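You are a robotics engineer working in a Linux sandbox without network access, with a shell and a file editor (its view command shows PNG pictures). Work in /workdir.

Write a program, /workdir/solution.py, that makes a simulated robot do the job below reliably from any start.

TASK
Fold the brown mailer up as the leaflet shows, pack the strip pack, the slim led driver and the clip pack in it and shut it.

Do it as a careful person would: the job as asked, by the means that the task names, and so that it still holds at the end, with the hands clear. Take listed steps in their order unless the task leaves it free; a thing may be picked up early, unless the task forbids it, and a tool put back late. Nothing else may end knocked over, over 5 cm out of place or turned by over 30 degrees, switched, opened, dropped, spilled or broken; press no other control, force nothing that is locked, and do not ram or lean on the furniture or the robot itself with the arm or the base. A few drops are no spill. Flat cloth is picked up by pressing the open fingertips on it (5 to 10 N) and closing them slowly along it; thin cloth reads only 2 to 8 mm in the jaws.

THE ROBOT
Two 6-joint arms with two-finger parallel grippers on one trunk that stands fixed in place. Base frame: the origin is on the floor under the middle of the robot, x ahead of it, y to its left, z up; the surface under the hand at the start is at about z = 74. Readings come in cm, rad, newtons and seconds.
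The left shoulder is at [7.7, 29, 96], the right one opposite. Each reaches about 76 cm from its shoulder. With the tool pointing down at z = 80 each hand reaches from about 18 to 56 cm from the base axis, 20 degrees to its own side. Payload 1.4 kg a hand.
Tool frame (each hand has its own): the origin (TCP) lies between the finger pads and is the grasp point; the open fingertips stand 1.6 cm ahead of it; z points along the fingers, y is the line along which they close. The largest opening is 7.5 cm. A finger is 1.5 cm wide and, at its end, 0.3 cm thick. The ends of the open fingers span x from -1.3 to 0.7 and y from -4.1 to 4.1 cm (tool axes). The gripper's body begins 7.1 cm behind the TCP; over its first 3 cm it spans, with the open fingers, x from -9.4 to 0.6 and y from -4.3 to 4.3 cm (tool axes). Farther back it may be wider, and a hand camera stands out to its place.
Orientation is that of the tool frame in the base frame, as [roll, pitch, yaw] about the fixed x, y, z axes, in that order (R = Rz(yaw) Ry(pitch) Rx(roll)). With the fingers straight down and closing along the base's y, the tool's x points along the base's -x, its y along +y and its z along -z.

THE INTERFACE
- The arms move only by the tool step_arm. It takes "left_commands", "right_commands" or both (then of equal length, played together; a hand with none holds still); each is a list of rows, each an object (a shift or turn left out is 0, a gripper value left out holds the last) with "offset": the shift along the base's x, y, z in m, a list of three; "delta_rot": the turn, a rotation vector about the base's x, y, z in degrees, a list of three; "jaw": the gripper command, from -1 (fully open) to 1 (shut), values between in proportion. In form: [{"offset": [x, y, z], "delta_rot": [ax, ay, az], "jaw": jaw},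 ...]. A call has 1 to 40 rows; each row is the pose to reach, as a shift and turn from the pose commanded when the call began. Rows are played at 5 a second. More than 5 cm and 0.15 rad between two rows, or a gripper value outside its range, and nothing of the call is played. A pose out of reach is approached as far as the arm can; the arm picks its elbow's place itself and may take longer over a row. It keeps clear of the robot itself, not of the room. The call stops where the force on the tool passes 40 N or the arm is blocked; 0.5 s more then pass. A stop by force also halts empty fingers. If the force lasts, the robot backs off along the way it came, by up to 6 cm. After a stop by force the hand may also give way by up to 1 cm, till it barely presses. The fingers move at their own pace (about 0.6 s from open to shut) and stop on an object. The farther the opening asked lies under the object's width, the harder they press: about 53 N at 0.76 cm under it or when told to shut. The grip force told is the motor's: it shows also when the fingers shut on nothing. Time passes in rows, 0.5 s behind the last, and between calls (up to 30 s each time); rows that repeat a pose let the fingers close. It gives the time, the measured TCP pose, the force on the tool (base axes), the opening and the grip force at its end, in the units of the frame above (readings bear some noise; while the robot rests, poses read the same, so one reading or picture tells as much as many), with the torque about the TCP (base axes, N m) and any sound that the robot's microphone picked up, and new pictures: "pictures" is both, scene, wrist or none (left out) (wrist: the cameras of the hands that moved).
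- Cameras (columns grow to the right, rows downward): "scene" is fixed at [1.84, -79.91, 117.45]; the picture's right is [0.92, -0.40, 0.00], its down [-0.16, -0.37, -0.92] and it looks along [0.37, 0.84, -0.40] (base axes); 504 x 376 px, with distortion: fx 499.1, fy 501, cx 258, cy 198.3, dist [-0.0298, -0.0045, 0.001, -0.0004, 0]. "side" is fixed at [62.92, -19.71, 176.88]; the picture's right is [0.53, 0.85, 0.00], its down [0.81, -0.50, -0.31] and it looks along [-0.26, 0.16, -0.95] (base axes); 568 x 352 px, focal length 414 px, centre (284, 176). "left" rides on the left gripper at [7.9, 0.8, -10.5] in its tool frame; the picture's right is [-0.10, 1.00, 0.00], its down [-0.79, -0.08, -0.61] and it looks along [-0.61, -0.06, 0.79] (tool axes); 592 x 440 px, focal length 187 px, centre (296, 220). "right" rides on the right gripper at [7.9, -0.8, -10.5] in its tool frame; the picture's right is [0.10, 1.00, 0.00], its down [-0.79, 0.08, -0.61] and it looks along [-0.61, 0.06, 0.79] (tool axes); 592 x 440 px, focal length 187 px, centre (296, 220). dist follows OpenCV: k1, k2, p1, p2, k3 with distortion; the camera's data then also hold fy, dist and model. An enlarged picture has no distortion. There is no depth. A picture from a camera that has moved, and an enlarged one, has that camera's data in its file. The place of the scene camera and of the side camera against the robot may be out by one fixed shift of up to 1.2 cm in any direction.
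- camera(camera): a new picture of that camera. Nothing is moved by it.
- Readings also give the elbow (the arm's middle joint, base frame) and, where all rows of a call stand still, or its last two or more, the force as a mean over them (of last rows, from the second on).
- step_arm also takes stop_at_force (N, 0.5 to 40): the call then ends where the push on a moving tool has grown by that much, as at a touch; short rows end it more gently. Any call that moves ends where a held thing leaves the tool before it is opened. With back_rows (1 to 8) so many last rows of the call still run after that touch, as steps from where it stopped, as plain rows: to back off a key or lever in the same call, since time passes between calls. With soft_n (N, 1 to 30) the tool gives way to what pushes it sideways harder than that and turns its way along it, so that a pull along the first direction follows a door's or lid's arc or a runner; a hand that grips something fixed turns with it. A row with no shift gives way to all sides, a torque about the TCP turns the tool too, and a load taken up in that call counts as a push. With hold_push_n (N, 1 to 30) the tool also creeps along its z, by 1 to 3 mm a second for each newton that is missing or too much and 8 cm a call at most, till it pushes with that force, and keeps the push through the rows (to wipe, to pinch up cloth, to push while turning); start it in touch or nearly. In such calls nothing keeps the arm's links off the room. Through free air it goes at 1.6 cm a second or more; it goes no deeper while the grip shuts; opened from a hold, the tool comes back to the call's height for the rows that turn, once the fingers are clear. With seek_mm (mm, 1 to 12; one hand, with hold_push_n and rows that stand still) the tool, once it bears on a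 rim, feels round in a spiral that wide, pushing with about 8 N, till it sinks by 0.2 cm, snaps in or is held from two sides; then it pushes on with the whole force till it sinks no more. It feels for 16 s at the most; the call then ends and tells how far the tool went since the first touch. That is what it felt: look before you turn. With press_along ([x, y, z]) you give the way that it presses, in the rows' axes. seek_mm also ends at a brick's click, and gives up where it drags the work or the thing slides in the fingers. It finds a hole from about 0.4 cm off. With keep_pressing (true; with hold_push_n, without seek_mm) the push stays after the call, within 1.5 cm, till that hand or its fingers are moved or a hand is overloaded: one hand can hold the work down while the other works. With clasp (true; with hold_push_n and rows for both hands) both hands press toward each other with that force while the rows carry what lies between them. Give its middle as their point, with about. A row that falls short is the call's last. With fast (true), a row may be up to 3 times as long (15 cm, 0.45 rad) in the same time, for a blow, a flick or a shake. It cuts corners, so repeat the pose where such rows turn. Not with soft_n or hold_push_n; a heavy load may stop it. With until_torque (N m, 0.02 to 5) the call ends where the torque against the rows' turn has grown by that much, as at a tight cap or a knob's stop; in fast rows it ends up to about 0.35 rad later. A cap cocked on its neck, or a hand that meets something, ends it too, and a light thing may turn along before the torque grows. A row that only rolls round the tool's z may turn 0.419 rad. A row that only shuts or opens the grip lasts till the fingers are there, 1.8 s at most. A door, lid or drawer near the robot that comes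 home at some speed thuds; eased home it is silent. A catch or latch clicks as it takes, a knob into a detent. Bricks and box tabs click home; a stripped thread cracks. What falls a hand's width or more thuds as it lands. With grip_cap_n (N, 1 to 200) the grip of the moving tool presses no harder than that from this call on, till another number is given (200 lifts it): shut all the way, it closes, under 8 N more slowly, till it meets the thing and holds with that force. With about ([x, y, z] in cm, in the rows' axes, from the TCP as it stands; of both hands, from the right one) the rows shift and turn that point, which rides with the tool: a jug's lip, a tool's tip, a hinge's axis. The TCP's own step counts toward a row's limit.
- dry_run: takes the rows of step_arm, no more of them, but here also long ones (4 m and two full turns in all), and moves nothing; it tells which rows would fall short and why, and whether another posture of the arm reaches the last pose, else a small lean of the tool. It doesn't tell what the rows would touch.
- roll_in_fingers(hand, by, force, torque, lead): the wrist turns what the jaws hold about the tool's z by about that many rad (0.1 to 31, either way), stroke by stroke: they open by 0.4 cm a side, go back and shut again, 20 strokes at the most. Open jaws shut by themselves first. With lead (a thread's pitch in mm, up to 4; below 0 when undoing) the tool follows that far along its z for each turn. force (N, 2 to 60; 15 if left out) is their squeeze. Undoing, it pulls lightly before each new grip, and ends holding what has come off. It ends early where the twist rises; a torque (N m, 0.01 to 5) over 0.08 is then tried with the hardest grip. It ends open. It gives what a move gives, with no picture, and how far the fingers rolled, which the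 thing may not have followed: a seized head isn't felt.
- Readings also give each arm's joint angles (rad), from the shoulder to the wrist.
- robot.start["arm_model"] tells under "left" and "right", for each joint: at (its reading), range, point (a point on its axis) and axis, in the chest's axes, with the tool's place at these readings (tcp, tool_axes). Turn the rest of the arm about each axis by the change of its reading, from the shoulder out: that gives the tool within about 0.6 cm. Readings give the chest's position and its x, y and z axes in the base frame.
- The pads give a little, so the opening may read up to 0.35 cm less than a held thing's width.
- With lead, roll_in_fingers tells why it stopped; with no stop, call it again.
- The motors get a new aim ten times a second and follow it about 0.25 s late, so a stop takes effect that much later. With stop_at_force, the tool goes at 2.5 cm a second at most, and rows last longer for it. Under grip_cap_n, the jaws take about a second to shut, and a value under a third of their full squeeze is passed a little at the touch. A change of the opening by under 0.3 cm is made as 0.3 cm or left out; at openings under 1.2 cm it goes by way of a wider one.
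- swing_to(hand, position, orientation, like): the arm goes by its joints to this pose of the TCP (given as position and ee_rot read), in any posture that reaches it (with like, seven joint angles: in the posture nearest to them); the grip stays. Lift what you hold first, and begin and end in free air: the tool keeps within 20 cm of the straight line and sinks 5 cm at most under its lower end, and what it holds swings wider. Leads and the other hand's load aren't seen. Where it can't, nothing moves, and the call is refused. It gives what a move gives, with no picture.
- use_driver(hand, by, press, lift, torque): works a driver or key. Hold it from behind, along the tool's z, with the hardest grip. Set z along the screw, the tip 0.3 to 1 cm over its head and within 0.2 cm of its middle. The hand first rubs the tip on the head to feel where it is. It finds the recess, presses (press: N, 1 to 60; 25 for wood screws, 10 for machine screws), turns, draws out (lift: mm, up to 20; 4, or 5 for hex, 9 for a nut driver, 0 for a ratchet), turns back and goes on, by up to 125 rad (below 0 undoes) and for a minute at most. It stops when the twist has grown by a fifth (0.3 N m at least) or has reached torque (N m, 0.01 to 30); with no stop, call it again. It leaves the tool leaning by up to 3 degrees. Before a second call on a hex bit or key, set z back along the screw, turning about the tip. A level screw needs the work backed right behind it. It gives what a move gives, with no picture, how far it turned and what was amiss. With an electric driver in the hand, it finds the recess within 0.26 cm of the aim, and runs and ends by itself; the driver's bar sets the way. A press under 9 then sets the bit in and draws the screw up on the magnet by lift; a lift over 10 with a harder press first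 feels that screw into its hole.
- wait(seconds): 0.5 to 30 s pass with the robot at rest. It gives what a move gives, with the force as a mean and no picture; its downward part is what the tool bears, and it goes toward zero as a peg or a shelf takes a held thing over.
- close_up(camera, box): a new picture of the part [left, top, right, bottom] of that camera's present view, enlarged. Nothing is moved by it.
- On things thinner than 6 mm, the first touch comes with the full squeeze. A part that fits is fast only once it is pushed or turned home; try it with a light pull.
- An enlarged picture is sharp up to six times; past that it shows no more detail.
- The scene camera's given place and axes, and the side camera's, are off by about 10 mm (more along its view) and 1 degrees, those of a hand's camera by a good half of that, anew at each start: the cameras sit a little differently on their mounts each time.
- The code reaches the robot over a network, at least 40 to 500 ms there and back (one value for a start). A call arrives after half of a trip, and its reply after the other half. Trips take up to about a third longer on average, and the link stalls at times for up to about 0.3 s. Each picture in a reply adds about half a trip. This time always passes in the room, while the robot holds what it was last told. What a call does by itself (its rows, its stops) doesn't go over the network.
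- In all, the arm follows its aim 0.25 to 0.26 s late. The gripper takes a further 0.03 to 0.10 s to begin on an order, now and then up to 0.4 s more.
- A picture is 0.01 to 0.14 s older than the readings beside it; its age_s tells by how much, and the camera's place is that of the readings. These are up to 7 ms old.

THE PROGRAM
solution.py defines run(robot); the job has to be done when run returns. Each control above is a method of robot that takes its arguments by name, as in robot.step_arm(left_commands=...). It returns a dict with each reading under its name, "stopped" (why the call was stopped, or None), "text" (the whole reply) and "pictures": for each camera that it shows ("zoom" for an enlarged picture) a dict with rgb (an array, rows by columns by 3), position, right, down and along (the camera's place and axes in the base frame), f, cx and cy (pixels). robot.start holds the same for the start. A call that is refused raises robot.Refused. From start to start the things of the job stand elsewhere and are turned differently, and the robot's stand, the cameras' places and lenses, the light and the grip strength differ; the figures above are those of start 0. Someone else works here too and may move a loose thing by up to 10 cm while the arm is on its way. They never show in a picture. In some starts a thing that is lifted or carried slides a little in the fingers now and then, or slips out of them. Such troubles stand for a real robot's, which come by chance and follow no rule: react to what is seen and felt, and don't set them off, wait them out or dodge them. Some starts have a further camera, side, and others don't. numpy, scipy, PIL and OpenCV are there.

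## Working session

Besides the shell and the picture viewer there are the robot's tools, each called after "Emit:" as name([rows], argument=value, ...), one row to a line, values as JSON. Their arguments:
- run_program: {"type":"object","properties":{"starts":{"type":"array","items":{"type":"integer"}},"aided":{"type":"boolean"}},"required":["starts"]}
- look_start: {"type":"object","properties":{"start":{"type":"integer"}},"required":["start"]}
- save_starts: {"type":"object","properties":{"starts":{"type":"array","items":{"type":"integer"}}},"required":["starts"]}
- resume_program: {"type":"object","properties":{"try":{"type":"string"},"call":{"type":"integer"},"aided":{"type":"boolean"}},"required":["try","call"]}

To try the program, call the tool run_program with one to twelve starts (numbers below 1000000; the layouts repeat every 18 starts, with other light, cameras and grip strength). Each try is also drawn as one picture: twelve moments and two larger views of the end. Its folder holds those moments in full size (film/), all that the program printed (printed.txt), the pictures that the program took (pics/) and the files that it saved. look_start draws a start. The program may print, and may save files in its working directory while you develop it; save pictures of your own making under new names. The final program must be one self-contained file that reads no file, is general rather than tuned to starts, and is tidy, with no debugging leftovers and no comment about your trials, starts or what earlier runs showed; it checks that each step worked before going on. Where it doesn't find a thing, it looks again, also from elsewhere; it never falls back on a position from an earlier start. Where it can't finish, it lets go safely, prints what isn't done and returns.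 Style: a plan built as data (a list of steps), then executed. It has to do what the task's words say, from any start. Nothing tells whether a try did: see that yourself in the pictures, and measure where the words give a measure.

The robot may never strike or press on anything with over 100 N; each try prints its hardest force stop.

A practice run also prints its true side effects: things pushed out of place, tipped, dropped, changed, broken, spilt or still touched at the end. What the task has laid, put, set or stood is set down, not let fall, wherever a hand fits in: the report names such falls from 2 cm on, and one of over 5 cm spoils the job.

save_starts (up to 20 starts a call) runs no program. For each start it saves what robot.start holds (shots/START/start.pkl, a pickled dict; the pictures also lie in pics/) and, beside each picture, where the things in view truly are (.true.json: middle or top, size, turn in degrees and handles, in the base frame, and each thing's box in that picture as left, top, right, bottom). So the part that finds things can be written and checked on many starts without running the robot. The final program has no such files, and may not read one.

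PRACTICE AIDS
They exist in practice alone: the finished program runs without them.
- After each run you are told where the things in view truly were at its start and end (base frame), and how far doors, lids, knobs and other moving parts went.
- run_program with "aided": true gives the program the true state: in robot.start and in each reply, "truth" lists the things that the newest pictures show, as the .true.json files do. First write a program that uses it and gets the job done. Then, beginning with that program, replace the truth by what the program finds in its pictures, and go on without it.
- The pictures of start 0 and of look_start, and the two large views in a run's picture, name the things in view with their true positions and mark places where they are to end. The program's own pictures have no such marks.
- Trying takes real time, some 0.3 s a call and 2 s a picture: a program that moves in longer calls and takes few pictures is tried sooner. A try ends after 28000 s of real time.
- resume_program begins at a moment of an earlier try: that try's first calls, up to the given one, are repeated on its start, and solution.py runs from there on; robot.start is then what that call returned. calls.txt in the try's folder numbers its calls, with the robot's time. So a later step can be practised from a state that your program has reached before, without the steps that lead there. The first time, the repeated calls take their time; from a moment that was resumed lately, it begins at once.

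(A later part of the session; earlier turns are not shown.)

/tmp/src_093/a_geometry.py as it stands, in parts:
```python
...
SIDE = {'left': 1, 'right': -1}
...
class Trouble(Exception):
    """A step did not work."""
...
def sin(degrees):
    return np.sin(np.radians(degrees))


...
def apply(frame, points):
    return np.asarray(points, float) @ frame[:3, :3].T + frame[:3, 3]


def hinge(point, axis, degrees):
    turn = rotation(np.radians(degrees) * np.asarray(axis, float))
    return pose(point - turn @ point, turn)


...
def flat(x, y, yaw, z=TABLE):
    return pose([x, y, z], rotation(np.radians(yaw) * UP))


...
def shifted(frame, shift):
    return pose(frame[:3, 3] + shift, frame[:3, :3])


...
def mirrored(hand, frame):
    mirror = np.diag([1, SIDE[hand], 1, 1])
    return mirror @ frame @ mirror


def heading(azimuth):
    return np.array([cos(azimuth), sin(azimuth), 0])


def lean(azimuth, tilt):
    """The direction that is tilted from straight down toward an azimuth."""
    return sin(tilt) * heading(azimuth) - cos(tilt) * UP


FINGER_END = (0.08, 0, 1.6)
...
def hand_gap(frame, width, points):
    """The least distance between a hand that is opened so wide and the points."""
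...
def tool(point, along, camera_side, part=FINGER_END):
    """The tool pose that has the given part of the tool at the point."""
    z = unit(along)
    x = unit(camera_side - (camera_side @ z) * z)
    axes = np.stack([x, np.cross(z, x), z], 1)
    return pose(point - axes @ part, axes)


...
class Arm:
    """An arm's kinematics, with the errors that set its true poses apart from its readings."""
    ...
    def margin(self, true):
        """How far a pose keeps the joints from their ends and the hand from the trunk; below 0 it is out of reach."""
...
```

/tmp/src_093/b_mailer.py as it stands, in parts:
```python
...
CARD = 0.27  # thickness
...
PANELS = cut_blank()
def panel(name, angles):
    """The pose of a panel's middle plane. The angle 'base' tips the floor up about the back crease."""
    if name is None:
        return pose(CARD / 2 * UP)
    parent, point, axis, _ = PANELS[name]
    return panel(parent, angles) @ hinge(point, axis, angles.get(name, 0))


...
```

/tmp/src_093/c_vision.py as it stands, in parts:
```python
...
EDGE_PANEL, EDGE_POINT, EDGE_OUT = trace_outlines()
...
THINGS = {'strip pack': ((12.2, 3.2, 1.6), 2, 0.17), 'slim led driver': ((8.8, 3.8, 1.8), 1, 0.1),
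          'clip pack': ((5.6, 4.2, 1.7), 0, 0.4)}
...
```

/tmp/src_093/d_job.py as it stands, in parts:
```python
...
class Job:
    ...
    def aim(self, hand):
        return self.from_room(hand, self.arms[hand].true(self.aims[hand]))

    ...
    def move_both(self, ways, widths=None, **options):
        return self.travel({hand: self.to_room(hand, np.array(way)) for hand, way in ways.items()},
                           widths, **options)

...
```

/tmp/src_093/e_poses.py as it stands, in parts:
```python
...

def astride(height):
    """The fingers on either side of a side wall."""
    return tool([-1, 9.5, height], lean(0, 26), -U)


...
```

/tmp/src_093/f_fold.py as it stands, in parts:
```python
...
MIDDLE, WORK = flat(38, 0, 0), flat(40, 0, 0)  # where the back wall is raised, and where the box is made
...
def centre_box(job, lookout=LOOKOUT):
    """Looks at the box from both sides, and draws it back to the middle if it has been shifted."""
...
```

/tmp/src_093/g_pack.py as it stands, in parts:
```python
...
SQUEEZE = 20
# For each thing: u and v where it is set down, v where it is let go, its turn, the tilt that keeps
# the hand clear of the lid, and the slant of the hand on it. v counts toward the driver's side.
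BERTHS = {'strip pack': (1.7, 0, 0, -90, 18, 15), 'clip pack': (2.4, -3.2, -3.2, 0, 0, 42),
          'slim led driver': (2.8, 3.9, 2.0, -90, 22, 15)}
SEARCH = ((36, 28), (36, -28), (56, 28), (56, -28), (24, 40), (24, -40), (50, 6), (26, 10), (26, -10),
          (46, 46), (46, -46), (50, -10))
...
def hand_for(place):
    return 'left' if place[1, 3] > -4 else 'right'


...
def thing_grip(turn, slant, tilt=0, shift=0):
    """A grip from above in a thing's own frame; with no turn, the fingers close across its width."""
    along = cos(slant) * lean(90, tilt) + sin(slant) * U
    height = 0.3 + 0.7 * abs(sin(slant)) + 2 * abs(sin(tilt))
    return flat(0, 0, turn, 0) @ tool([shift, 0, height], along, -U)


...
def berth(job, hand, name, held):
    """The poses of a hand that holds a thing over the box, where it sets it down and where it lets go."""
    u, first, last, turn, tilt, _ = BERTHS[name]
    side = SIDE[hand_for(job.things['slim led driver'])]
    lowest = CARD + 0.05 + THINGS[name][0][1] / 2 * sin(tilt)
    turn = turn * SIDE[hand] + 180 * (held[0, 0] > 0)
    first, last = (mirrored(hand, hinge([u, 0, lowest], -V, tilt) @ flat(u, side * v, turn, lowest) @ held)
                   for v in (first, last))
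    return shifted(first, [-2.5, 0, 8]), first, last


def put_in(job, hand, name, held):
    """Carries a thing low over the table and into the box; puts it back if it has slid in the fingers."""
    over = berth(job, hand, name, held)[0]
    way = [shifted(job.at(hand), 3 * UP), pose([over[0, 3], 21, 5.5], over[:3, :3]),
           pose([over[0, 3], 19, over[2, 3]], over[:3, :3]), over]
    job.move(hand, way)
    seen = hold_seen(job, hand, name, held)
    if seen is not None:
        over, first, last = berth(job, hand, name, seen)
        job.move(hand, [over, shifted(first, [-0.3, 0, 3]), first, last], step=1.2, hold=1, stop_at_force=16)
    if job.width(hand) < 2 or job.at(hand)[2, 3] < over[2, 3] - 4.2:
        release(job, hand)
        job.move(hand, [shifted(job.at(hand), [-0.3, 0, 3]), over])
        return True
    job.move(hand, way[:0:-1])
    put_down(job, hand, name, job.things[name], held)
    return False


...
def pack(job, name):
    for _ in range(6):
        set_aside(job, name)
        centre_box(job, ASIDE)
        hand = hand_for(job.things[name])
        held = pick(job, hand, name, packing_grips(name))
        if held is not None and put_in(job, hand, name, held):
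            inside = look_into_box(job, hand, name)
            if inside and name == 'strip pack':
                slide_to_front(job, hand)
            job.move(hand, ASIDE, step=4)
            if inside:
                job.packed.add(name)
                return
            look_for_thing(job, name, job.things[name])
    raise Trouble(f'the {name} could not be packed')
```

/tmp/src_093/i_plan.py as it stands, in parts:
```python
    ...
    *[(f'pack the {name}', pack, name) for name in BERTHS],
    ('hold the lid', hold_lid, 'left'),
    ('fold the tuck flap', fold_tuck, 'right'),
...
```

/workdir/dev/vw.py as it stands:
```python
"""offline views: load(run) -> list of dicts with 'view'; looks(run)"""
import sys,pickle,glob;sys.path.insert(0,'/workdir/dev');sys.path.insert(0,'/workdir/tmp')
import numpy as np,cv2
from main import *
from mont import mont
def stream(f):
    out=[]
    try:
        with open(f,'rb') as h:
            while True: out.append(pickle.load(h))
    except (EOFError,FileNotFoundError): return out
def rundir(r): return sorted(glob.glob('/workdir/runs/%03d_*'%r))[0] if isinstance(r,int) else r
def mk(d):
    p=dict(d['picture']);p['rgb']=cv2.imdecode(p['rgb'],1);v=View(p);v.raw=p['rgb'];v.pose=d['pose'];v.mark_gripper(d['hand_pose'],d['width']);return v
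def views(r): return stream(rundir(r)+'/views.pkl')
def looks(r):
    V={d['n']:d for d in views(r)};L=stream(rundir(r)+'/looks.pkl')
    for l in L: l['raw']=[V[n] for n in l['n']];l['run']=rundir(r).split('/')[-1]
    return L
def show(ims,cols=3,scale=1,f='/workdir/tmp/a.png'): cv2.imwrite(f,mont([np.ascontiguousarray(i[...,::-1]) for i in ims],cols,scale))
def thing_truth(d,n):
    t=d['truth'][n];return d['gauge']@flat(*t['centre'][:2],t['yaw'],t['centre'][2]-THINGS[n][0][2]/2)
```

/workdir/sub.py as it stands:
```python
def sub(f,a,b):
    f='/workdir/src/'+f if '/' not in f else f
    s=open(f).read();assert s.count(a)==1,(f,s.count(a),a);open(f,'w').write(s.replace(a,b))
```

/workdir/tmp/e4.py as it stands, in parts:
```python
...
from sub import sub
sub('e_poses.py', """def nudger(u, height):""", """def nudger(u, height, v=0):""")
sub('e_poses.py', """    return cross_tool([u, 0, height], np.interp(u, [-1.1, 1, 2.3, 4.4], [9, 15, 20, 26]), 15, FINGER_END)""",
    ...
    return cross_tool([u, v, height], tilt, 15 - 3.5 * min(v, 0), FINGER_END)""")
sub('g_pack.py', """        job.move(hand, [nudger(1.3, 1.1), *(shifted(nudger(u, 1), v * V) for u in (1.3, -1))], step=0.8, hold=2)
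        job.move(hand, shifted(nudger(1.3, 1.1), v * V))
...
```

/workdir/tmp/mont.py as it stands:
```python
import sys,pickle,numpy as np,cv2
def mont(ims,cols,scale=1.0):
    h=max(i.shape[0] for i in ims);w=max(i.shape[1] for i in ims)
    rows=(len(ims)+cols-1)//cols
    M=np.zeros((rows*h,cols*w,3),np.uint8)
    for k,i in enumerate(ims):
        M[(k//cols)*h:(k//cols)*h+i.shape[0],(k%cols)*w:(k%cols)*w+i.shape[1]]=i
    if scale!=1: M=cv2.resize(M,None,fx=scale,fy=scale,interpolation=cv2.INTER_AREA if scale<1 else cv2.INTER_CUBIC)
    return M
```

View /workdir/runs/093_start33/film.png

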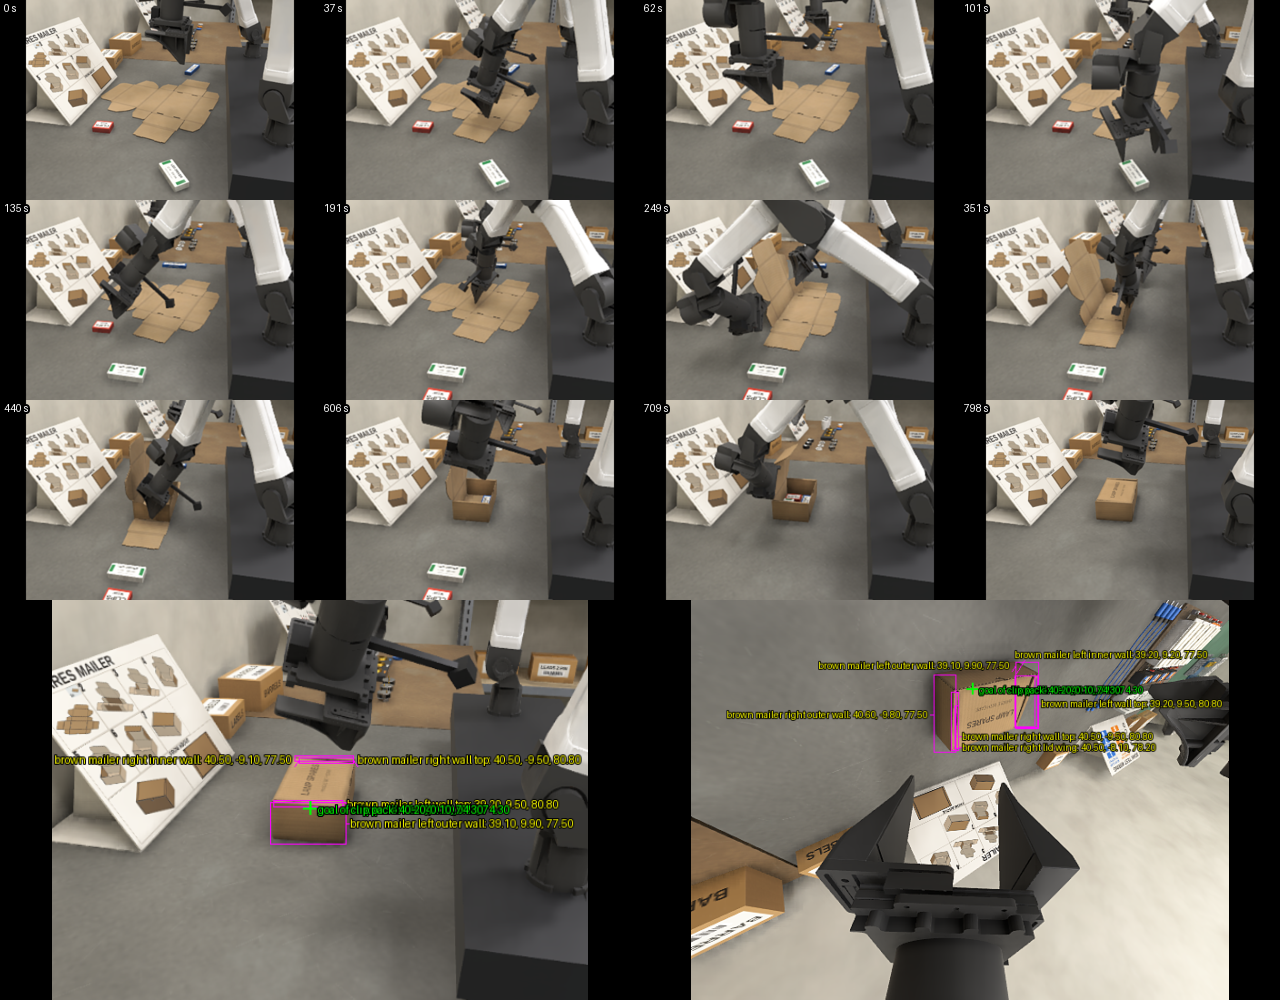

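```bash
cd /workdir && cat > tmp/t17.py <<'EOF'
import sys; sys.path.insert(0,'/workdir/dev')
from vw import *
A=dict.fromkeys(PANELS,0.); A.update(front=88,back=88)
for h in SIDE:
    for p in ('front ear','back ear','outer','top','inner'): A[h+' '+p]=90
frames=np.array([panel(p,A) for p in PANELS])[EDGE_PANEL]
pts=np.einsum('nij,nj->ni',frames[:,:3,:3],EDGE_POINT)+frames[:,:3,3]
lid=np.array([apply(panel('lid',A),[u,v,0.13]) for u in np.arange(12,30.3,.5) for v in np.arange(-8,8.1,.5)])
rim=np.array([[u,s*9.03,6.95] for u in np.arange(-5.5,5.6,.25) for s in (-1,1)])
pts=np.r_[pts,lid,rim]; P=pts[pts[:,2]>1]
def near(f,w):
    Q=P[np.linalg.norm(P-f[:3,3],axis=1)<22]
    g=hand_gap(f,w,Q.copy())
    i=min(range(len(Q)),key=lambda i:hand_gap(f,w,Q[i][None].copy()))
    return '%.2f %s'%(g,Q[i].round(1))
arm=Arm('left',np.eye(4))
if __name__=='__main__':
  for v,tilts in ((-3.2,(0,)),(-4.8,(6,10,14,18)),(4.8,(6,10,14,18))):
    for tilt in tilts:
      for slant in (42,):
        held=thing_grip(0,slant); low=CARD+.05+2.1*sin(tilt); u=2.4
        f=hinge([u,v,low],U*np.sign(v),tilt)@flat(u,v,0,low)@held
        print(v,tilt,slant,near(f,4.2),'| open',near(f,4.9),'| over',near(shifted(f,[-2.5,0,8]),4.2),'| mid',near(shifted(f,[-.3,0,3]),4.2),'margin %.2f'%arm.margin(WORK@f))
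EOF
python3 tmp/t17.py
```

```text
-3.2 0 42 0.20 [ 6.2 -7.5 11.2] | open 0.20 [ 6.2 -8.  11.2] | over 2.97 [ 6.4 -7.5 19.2] | mid 0.60 [ 6.3 -7.5 14.2] margin 0.99
-4.8 6 42 0.19 [ 6.2 -1.5 11.2] | open 0.00 [-2.8 -9.   7. ] | over 2.89 [-0.5 -9.   7. ] | mid 0.60 [ 6.3 -1.5 14.2] margin 0.99
-4.8 10 42 0.18 [ 6.1  1.5 10.7] | open 0.18 [ 6.1  1.5 10.7] | over 2.95 [ 6.4  1.5 18.7] | mid 0.58 [ 6.2  1.5 13.7] margin 0.99
-4.8 14 42 0.18 [ 6.1  1.  10.7] | open 0.18 [ 6.1  2.5 10.2] | over 2.94 [ 6.4  2.  18.2] | mid 0.58 [ 6.2  1.  13.7] margin 0.99
-4.8 18 42 0.17 [ 6.1  2.  10.2] | open 0.17 [ 6.1  2.  10.2] | over 2.93 [ 6.4  3.  17.7] | mid 0.57 [ 6.2  2.  13.2] margin 0.99
4.8 6 42 0.19 [ 6.2  1.5 11.2] | open 0.00 [-2.8  9.   7. ] | over 2.89 [-0.5  9.   7. ] | mid 0.60 [ 6.3  1.5 14.2] margin 0.98
4.8 10 42 0.18 [ 6.1 -1.5 10.7] | open 0.18 [ 6.1 -1.5 10.7] | over 2.95 [ 6.4 -1.5 18.7] | mid 0.58 [ 6.2 -1.5 13.7] margin 0.93
4.8 14 42 0.18 [ 6.1 -1.  10.7] | open 0.18 [ 6.1 -2.5 10.2] | over 2.94 [ 6.4 -2.  18.2] | mid 0.58 [ 6.2 -1.  13.7] margin 0.88
4.8 18 42 0.17 [ 6.1 -2.  10.2] | open 0.17 [ 6.1 -2.  10.2] | over 2.93 [ 6.4 -3.  17.7] | mid 0.57 [ 6.2 -2.  13.2] margin 0.83
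```

```bash
cd /workdir && cat > tmp/e5.py <<'EOF'
import sys; sys.path.insert(0,'/workdir')
from sub import sub
sub('g_pack.py', """# For each thing: u and v where it is set down, v where it is let go, its turn, the tilt that keeps
# the hand clear of the lid, and the slant of the hand on it. v counts toward the driver's side.
BERTHS = {'strip pack': (1.7, 0, 0, -90, 18, 15), 'clip pack': (2.4, -3.2, -3.2, 0, 0, 42),
          'slim led driver': (2.8, 3.9, 2.0, -90, 22, 15)}
""", """# For each thing: u and v where it is set down, its turn, the tilt about its length that keeps the
# hand clear of lid and walls, and the slant of the hand on it. v counts toward the driver's side.
BERTHS = {'strip pack': (1.7, 0, -90, 18, 15), 'slim led driver': (2.8, 3.4, -90, 22, 15),
          'clip pack': (2.4, -4.4, 0, 9, 42)}
""")
sub('g_pack.py', """    \"\"\"The poses of a hand that holds a thing over the box, where it sets it down and where it lets go.\"\"\"
    u, first, last, turn, tilt, _ = BERTHS[name]
    side = SIDE[hand_for(job.things['slim led driver'])]
    lowest = CARD + 0.05 + THINGS[name][0][1] / 2 * sin(tilt)
    turn = turn * SIDE[hand] + 180 * (held[0, 0] > 0)
    first, last = (mirrored(hand, hinge([u, 0, lowest], -V, tilt) @ flat(u, side * v, turn, lowest) @ held)
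                   for v in (first, last))
    return shifted(first, [-2.5, 0, 8]), first, last
""", """    \"\"\"The poses of a hand that holds a thing over the box, and where it sets it down.\"\"\"
    u, v, turn, tilt, _ = BERTHS[name]
    side = SIDE[hand_for(job.things['slim led driver'])]
    middle = np.array([u, side * v, CARD + 0.05 + THINGS[name][0][1] / 2 * sin(tilt)])
    level = shifted(flat(0, 0, turn * SIDE[hand] + 180 * (held[0, 0] > 0), 0), middle)
    down = mirrored(hand, hinge(middle, heading(turn) * [-side, 1, 1], tilt) @ level @ held)
    return shifted(down, [-2.5, 0, 8]), down
""")
sub('g_pack.py', """        over, first, last = berth(job, hand, name, seen)
        job.move(hand, [over, shifted(first, [-0.3, 0, 3]), first, last], step=1.2, hold=1, stop_at_force=16)
""", """        over, down = berth(job, hand, name, seen)
        job.move(hand, [over, shifted(down, [-0.3, 0, 3]), down], step=1.2, hold=1, stop_at_force=16)
""")
sub('g_pack.py', """    raise Trouble(f'the {name} could not be packed')
""", """    raise Trouble(f'the {name} could not be packed')


def make_way_for_wings(job):
    \"\"\"A finger slips down inside each side wall, and opens so as to push the things off it.\"\"\"
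    def move(height, width, **options):
        job.move_both(dict.fromkeys(SIDE, astride(height, 2, 35)), dict.fromkeys(SIDE, width), hold=1, **options)

    centre_box(job)
    move(10, 3, step=4)
    move(4.5, 3)
    move(3.8, 1.1)
    move(1.3, 1.1, step=1, stop_at_force=16)
    height = np.mean([apply(job.aim(hand), FINGER_END)[2] for hand in SIDE])
    for width in (2.3, 3.5, 4.7):
        move(height, width)
    move(4, 3.5)
    move(10, 3.5)
""")
sub('e_poses.py', """def astride(height):""", """def astride(height, u=-1, tilt=26):""")
sub('e_poses.py', "return tool([-1, 9.5, height], lean(0, 26), -U)", "return tool([u, 9.5, height], lean(0, tilt), -U)")
sub('i_plan.py', """    ('hold the lid',""", """    ('make way for the wings', make_way_for_wings),
    ('hold the lid',""")
EOF
python3 tmp/e5.py && python3 build.py until=hold_the_lid && cat > tmp/t18.py <<'EOF'
from t17 import *
for h,w in ((10,3),(4.5,3),(3.8,1.2),(1.3,1.2),(1.3,4.7)):
    f=astride(h,2,35); print(h,w,near(f,w),arm.margin(WORK@f))
f=astride(1.3,2,35); print(apply(f,[[.6,0,-6.4],[.6,0,-7.1],[-9.4,0,-6.4],[.7,0,1.6]]).round(2))
EOF
python3 tmp/t18.py; grep "=== .*driver\|=== .*clip" runs/093_start36/log.txt runs/093_start37/log.txt
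```

```text
10 3 0.00 [ 6.5  5.5 19.7] 1.023124298733841
4.5 3 0.00 [ 6.3  5.5 14.2] 0.9447254039618813
3.8 1.2 0.00 [ 6.4  8.8 13.7] 0.9380397039219521
1.3 1.2 0.00 [ 6.3  8.8 11.7] 0.9203846915383753
1.3 4.7 0.00 [ 6.3 13.7 10.8] 0.9203846915383753
[[-3.01  9.5   7.55]
 [-3.42  9.5   8.13]
 [ 5.18  9.5  13.29]
 [ 1.49  9.5   0.94]]
runs/093_start36/log.txt:=== call 54, 73 s: set the slim led driver aside
runs/093_start36/log.txt:=== call 55, 74 s: set the clip pack aside
runs/093_start36/log.txt:=== call 282, 464 s: pack the clip pack
runs/093_start36/log.txt:=== call 301, 499 s: pack the slim led driver
runs/093_start37/log.txt:=== call 55, 83 s: set the slim led driver aside
runs/093_start37/log.txt:=== call 74, 112 s: set the clip pack aside
runs/093_start37/log.txt:=== call 341, 592 s: pack the clip pack
runs/093_start37/log.txt:=== call 360, 629 s: pack the slim led driver
```

```bash
cd /workdir && python3 -c "
from sub import sub
sub('g_pack.py','astride(height, 2, 35)','astride(height, 1.6, 37)')" && python3 build.py until=hold_the_lid at=pack_the_slim_led_driver
```

```text
(no output)
```

Emit:
resume_program(try="093_start36", call=282, aided=true)

```text
start 36: the program ran to its end; ended at 547 s after 51 calls; force stops 0; side effects: none; picture: runs/094_start36/film.png
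truly, at the start (base frame, cm): brown mailer middle [33.6, -1.9, 74.1], turned -111.0 degrees; strip pack middle [27.7, -34.5, 74.8], turned 35.0 degrees; brown mailer inside top [34.0, -2.0, 74.3], turned -111.0 degrees; slim led driver middle [47.8, 38.8, 74.9], turned -11.0 degrees; clip pack middle [51.9, 13.1, 74.8], turned -64.0 degrees; brown mailer left front ear middle [29.3, 12.7, 74.1], turned to -0.0 degrees (shut 90.0, open 0.0); brown mailer right outer wall middle [28.9, -14.2, 74.1], turned to -0.0 degrees (shut 90.0, open 0.0); brown mailer right wall top middle [27.6, -17.7, 74.1], turned to 0.0 degrees (shut 90.0, open 0.0); brown mailer left outer wall middle [38.3, 10.5, 74.1], turned to -0.0 degrees (shut 90.0, open 0.0); brown mailer right back ear middle [37.8, -16.4, 74.1], turned to 0.0 degrees (shut 90.0, open 0.0); brown mailer left wall top middle [39.6, 13.9, 74.1], turned to 0.0 degrees (shut 90.0, open 0.0); brown mailer right inner wall middle [26.3, -21.1, 74.1], turned to 0.0 degrees (shut 90.0, open 0.0); brown mailer right front ear middle [20.8, -10.0, 74.1], turned to -0.0 degrees (shut 90.0, open 0.0); brown mailer left inner wall middle [40.8, 17.3, 74.1], turned to 0.0 degrees (shut 90.0, open 0.0); brown mailer front wall middle [25.0, 1.4, 74.1], turned to 0.0 degrees (shut 90.0, open 0.0); brown mailer back wall middle [42.3, -5.1, 74.1], turned to -0.0 degrees (shut 90.0, open 0.0)
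truly, at the end (base frame, cm): brown mailer middle [40.6, 0.2, 74.1], turned -88.0 degrees; strip pack middle [37.8, 0.1, 75.1], turned 91.0 degrees; brown mailer inside top [41.0, 0.2, 74.3], turned -88.0 degrees; slim led driver middle [43.8, 2.8, 75.2], turned -86.0 degrees; clip pack middle [42.8, -3.8, 75.1], turned 2.0 degrees; brown mailer left wall top middle [40.3, 9.7, 80.8], turned to 93.1 degrees (shut 90.0, open 0.0); brown mailer right wall top middle [40.9, -9.3, 80.8], turned to 92.5 degrees (shut 90.0, open 0.0); brown mailer left lid wing middle [46.4, 11.6, 86.6], turned to 0.0 degrees (shut 90.0, open 0.0); brown mailer right lid wing middle [47.1, -10.8, 86.6], turned to 0.0 degrees (shut 90.0, open 0.0); brown mailer left outer wall middle [40.3, 10.1, 77.5], turned to 89.6 degrees (shut 90.0, open 0.0); brown mailer left inner wall middle [40.4, 9.4, 77.5], turned to 86.3 degrees (shut 90.0, open 0.0); brown mailer right inner wall middle [40.9, -8.9, 77.5], turned to 86.9 degrees (shut 90.0, open 0.0); brown mailer right outer wall middle [40.9, -9.6, 77.5], turned to 89.6 degrees (shut 90.0, open 0.0); brown mailer left back ear middle [43.7, 9.8, 77.4], turned to 89.5 degrees (shut 90.0, open 0.0); brown mailer left front ear middle [37.0, 9.6, 77.4], turned to 89.5 degrees (shut 90.0, open 0.0); brown mailer right front ear middle [37.6, -9.4, 77.4], turned to 89.5 degrees (shut 90.0, open 0.0)
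truly, parts that move: brown mailer left front ear turns from 90 (shut) to 0 (open) degrees: -0 at the start, -0 to 172 on the way, 89.5 at the end; brown mailer right outer wall turns from 90 (shut) to 0 (open) degrees: -0 at the start, -0.2 to 90.4 on the way, 89.6 at the end; brown mailer right wall top turns from 90 (shut) to 0 (open) degrees: 0 at the start, 0 to 99.4 on the way, 92.5 at the end; brown mailer left outer wall turns from 90 (shut) to 0 (open) degrees: -0 at the start, -0 to 90.4 on the way, 89.6 at the end; brown mailer right back ear turns from 90 (shut) to 0 (open) degrees: 0 at the start, -79.1 to 171.6 on the way, 89.5 at the end; brown mailer left wall top turns from 90 (shut) to 0 (open) degrees: 0 at the start, 0 to 99.7 on the way, 93.1 at the end; brown mailer right inner wall turns from 90 (shut) to 0 (open) degrees: 0 at the start, 0 to 109.5 on the way, 86.9 at the end; brown mailer right front ear turns from 90 (shut) to 0 (open) degrees: -0 at the start, -0 to 172 on the way, 89.5 at the end
```

```bash
cd /workdir && ./F 094_start36 "" | head -0; grep -v dry_run runs/094_start36/log.txt | grep -E "put_in|make_way|move:|===|STOP|CRASH|!!" | cut -c1-230
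```

```text
#293 481s put_in:1633 L[-0.1 3.3 9.4] lag[-0.2 -0.1 -0.1] F[-3 4 -0] w3.78g16 sl[40.3 3.5 83.9 -89.0 22.0]
#295 486s put_in:1637 L[2.6 3.6 1.3] lag[0.0 0.2 -0.1] F[-3 2 0] w3.78g16 sl[43.0 3.8 75.8 -88.0 22.0]
#296 488s put_in:1639/release:1556 L[2.8 3.4 1.5] lag[0.2 -0.0 0.0] F[-1 1 1] w4.75 sl[43.3 3.8 75.2 -89.0 0.0]
#297 489s put_in:1640 L[0.2 3.3 9.3] lag[0.0 -0.1 -0.2] F[2 -3 -1] w4.75 
=== call 301, 496 s: pack the clip pack
#312 514s put_in:1633 L[-0.3 -4.2 9.5] lag[-0.1 0.1 0.0] F[0 1 2] w4.14g15 cl[40.4 -3.9 83.5 1.0 8.0]
#314 519s put_in:1637 L[2.2 -4.0 1.6] lag[-0.1 0.2 0.1] F[-1 -0 1] w4.14g16 cl[42.8 -3.7 75.5 2.0 8.0]
#315 520s put_in:1639/release:1556 L[2.2 -4.2 1.5] lag[-0.1 0.1 0.1] F[-1 0 0] w5.15 cl[42.8 -3.8 75.1 2.0 0.0]
#316 522s put_in:1640 L[-0.3 -4.3 9.2] lag[-0.1 -0.0 -0.2] F[2 -2 -1] w5.15 
=== call 320, 531 s: make way for the wings
#324 535s make_way_for_wings:1693 L[1.4 9.5 10.0] lag[-0.2 0.0 -0.0] F[0 0 1] w2.95 R[1.2 9.5 9.8] lag[-0.4 -0.0 -0.2] F[-2 2 0] w2.99 
#325 536s make_way_for_wings:1694 L[1.4 9.4 4.4] lag[-0.2 -0.1 -0.1] F[-0 -0 1] w2.95 R[1.4 9.4 4.6] lag[-0.2 -0.1 0.1] F[0 -1 0] w2.99 
#326 537s make_way_for_wings:1695 L[1.3 9.5 3.7] lag[-0.3 -0.0 -0.1] F[0 0 1] w1.15 R[1.5 9.4 3.8] lag[-0.1 -0.1 0.0] F[-1 -0 1] w1.12 sl[43.4 4.1 75.2 -89.0 0.0]
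#327 539s make_way_for_wings:1696 L[1.4 9.5 1.4] lag[-0.2 -0.0 0.1] F[-1 1 2] w1.15 R[1.5 9.4 1.3] lag[-0.1 -0.1 0.0] F[0 -1 2] w1.12 
#328 540s make_way_for_wings:1699 L[1.4 9.6 1.3] lag[-0.2 0.1 -0.0] F[-2 1 2] w2.34 R[1.4 9.4 1.3] lag[-0.2 -0.1 -0.0] F[0 -0 1] w2.30 sl[43.5 3.8 75.2 -89.0 0.0]
#329 542s make_way_for_wings:1699 L[1.4 9.6 1.3] lag[-0.2 0.1 0.0] F[-1 1 1] w3.56 R[1.4 9.4 1.3] lag[-0.2 -0.1 -0.0] F[0 -0 0] w3.49 sl[43.6 3.2 75.2 -87.0 0.0]
#330 543s make_way_for_wings:1699 L[1.5 9.6 1.3] lag[-0.1 0.1 0.0] F[-1 0 0] w4.75 R[1.4 9.4 1.3] lag[-0.2 -0.1 -0.0] F[0 -0 -0] w4.72 sl[43.8 2.8 75.2 -86.0 0.0]
#331 544s make_way_for_wings:1700 L[1.5 9.5 4.0] lag[-0.1 0.0 -0.0] F[0 -1 -3] w3.56 R[1.5 9.4 3.9] lag[-0.1 -0.1 -0.1] F[-1 1 -2] w3.49 
#332 545s make_way_for_wings:1701 L[1.6 9.5 9.7] lag[-0.0 -0.0 -0.3] F[-0 0 -2] w3.56 R[1.6 9.4 9.8] lag[0.0 -0.1 -0.2] F[-1 0 -2] w3.49 
=== call 333, 546 s: hold the lid
```

```bash
cd /workdir && python3 -c "
from sub import sub
sub('g_pack.py','(2.8, 3.4, -90, 22, 15)','(2.8, 3.1, -90, 22, 15)')
sub('g_pack.py','(2.4, -4.4, 0, 9, 42)','(2.4, -4.6, 0, 11, 42)')
sub('g_pack.py','(2.3, 3.5, 4.7)','(2.4, 3.7, 5)')
" && python3 build.py && grep -n "Lbe 2/3" -B12 -A6 runs/093_start27/log.txt | cut -c1-170 | head -60
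```

```text
72-#102 156s take_back_ear:1098 L[9.0 17.1 4.0] lag[-0.3 0.3 -0.4] F[-2 -1 -0] w3.04 Lbe=28
73-  LOOK still_in_place:1083 0.4s err[-0.26 0.11 0.45] Lbe 24/28 
74-#105 160s scoop_ear:1070 L[9.2 10.4 2.9] lag[-0.1 0.1 0.1] F[-3 3 2] w2.96 box[-0.3 0.1 0.4] Lbe=43
75-#106 161s scoop_ear:1072 L[9.1 11.0 1.7] lag[0.1 -0.0 0.1] F[-1 1 2] w1.17 box[-0.3 0.1 0.4] Lbe=40
76-#107 162s scoop_ear:1073/grip:739 L[9.0 11.0 1.7] lag[-0.0 0.0 0.1] F[-0 0 1] w0.20 box[-0.3 0.1 0.4] Lbe=45
77-#108 164s take_back_ear:1101 R[7.8 2.9 11.1] lag[0.1 -0.0 -0.2] F[-1 -0 -3] w0.00 box[-0.3 0.1 0.4] 
78-#109 168s draw_blank_near:1111 L[6.2 34.1 1.9] lag[-0.1 0.0 0.0] F[2 -0 -2] w0.20 box[-0.0 21.3 14.0] back=3
79-#110 169s draw_blank_near:1113 L[9.0 11.3 1.4] lag[0.0 0.0 0.1] F[-1 -1 1] w0.20 Lbe=33 back=0
80-#111 170s draw_blank_near:1114/let_go:748 L[8.9 11.2 1.5] lag[-0.1 -0.1 0.1] F[3 1 -0] w2.50 
81-#112 172s draw_blank_near:1114/let_go:749 L[10.1 17.0 5.2] lag[-0.0 -0.1 0.1] F[-1 -0 -1] w2.50 
82-  LOOK draw_blank_near:1115 0.2s err[-0.00 -0.04 0.09] Lbe 30/33 
83-#115 174s take_back_ear:1089 L[9.2 16.9 4.4] lag[-0.1 0.1 -0.0] F[3 0 -1] w3.00 R[8.1 3.2 10.1] lag[0.1 0.2 0.1] F[-5 2 -0] w0.00 
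84:  LOOK still_in_place:1083 0.4s err[-0.07 0.08 0.25] Lbe 2/33 NOTE 
85-#118 177s take_back_ear:1092 R[7.9 3.0 0.9] lag[-0.1 -0.0 0.2] F[-0 -0 2] w0.00 
86-#119 178s bear_down:755 R[7.9 3.0 0.5] lag[-0.1 0.0 0.7] F[-4 3 12] w0.00 
87-#120 179s bear_down:755 R[7.9 3.1 0.4] lag[-0.1 0.1 0.9] F[-7 3 18] w0.00 
88-#121 180s bear_down:755 R[7.9 3.1 0.4] lag[-0.1 0.1 1.0] F[-7 2 20] w0.00 
89-#122 183s pry_ear:1055 L[9.2 14.3 1.2] lag[-0.1 0.0 0.2] F[-0 1 2] w4.02 Lbe=27
90-#123 184s bear_down:755 L[9.2 14.2 0.5] lag[-0.1 0.0 0.3] F[-1 1 4] w4.02 Lbe=14
91-#124 185s bear_down:755 L[9.1 14.2 0.4] lag[-0.2 -0.0 0.5] F[-0 0 8] w4.02 
92-#125 188s pry_ear:1058 L[9.7 10.6 0.9] lag[-0.3 0.4 -0.2] F[2 -1 -1] w4.02 Lbe=42
93-#126 190s pry_ear:1063 L[9.3 13.7 3.9] lag[-0.0 -0.2 -0.2] F[4 -1 -2] w4.02 Lbe=37
94-#127 192s take_back_ear:1098 L[9.4 16.9 4.5] lag[0.1 0.0 0.0] F[-1 -1 1] w3.00 
95:  LOOK still_in_place:1083 0.4s err[-0.05 0.02 0.44] Lbe 2/37 NOTE 
96-#130 196s scoop_ear:1070 L[9.1 10.4 2.9] lag[-0.2 0.1 0.2] F[-1 1 1] w3.00 Lbe=45
97-#131 197s scoop_ear:1072 L[9.0 11.1 1.7] lag[-0.0 0.1 0.1] F[-3 1 1] w1.21 Lbe=38
98-#132 198s scoop_ear:1073/grip:739 L[9.0 11.0 1.8] lag[-0.0 0.0 0.1] F[-3 1 2] w0.20 Lbe=45
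99-#133 200s take_back_ear:1101 R[8.0 3.1 11.3] lag[0.0 0.0 -0.1] F[-2 1 -1] w0.00 
100-#134 202s raise_back_wall:1127 R[-4.3 24.6 16.1] lag[0.0 0.1 0.1] F[2 -1 0] w3.00 
101-#135 206s raise_back_wall:1128 L[10.2 5.6 3.6] lag[-0.6 -0.2 0.1] F[0 1 3] w0.20 box[2.5 -4.3 -10.2] Lbe=38 back=70
```

```bash
cd /workdir && ls && wc -l src/*.py && cat build.py && cat src/i_plan.py
```

```text
F
L
LID
P
S
TR
build.py
dev
pics
runs
shots
solution.py
src
start0
states
states2
sub.py
tmp
  226 src/a_geometry.py
   54 src/b_mailer.py
  321 src/c_vision.py
  177 src/d_job.py
   74 src/d_setup.py
  154 src/e_poses.py
  382 src/f_fold.py
  315 src/g_pack.py
   98 src/h_shut.py
   52 src/i_plan.py
 1853 total
"""python3 build.py [final] [KEY=value ...]: joins src/*.py into solution.py (with the dev harness unless final)"""
import glob,sys
src=''.join(open(f).read() for f in sorted(glob.glob('/workdir/src/*.py')))
open('/workdir/dev/main.py','w').write(src)
if 'final' in sys.argv: open('/workdir/solution.py','w').write(src)
elif 'only' not in sys.argv:
    opts=dict(a.split('=',1) for a in sys.argv[1:] if '=' in a)
    open('/workdir/solution.py','w').write(src+'\n\nOPT=%r\n'%opts+open('/workdir/dev/harness.py').read())
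# --------------------------------------------------------------------------------- the plan

def withdraw(job):
    job.move_both(dict.fromkeys(SIDE, shifted(LOOKOUT, [0, 5, 3])), dict.fromkeys(SIDE, OPEN), step=4)


PLAN = [
    ('find the blank', calibrate),
    ('find the things', find_things),
    *[(f'set the {name} aside', set_aside, name) for name in THINGS],
    ('raise the back wall', raise_back_wall),
    ('crease the back wall', crease_back_wall),
    ('raise the front wall', raise_front_wall),
    ('centre the mailer', centre_mailer),
    ('fold the right ears', fold_ears, 'right'),
    ('change hands', change_hands, 'right'),
    ('fold the left ears', fold_ears, 'left'),
    ('hold both walls', hold_both_walls, 'left'),
    ('lock the right side', lock_side, 'right'),
    ('hold the right side', hold_locked_side, 'right'),
    ('lock the left side', lock_side, 'left'),
    ('let go of the box', let_go_of_box, 'right'),
    *[(f'pack the {name}', pack, name) for name in BERTHS],
    ('make way for the wings', make_way_for_wings),
    ('hold the lid', hold_lid, 'left'),
    ('fold the tuck flap', fold_tuck, 'right'),
    ('fold the wings', fold_wings, 'right'),
    ('shut the lid', shut_lid, 'right'),
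    ('withdraw', withdraw),
]


def let_go_safely(job, hand):
    """Lowers a thing that the hand carries till it touches, then opens the hand and draws it back."""
    if job.width(hand) > 2 and job.reading[hand + '_grasp_force'] > 5:
        here = job.true(hand)
        job.travel({hand: shifted(here, (TABLE + 2 - here[2, 3]) * UP)}, stop_at_force=12)
    job.travel({hand: job.true(hand)}, {hand: min(OPEN, job.width(hand) + 2.5)}, hold=3, grip_cap_n=200)
    job.travel({hand: backed(job.true(hand), 8)}, stop_at_force=20)


def run(robot):
    job = Job(robot)
    for number, (_, step, *arguments) in enumerate(PLAN):
        try:
            step(job, *arguments)
        except (Trouble, robot.Refused) as trouble:
            print(f'Stopped, because {trouble}. Not done:', ', '.join(title for title, *_ in PLAN[number:]))
            for hand in SIDE:
                with suppress(Trouble, robot.Refused):
                    let_go_safely(job, hand)
            return
```

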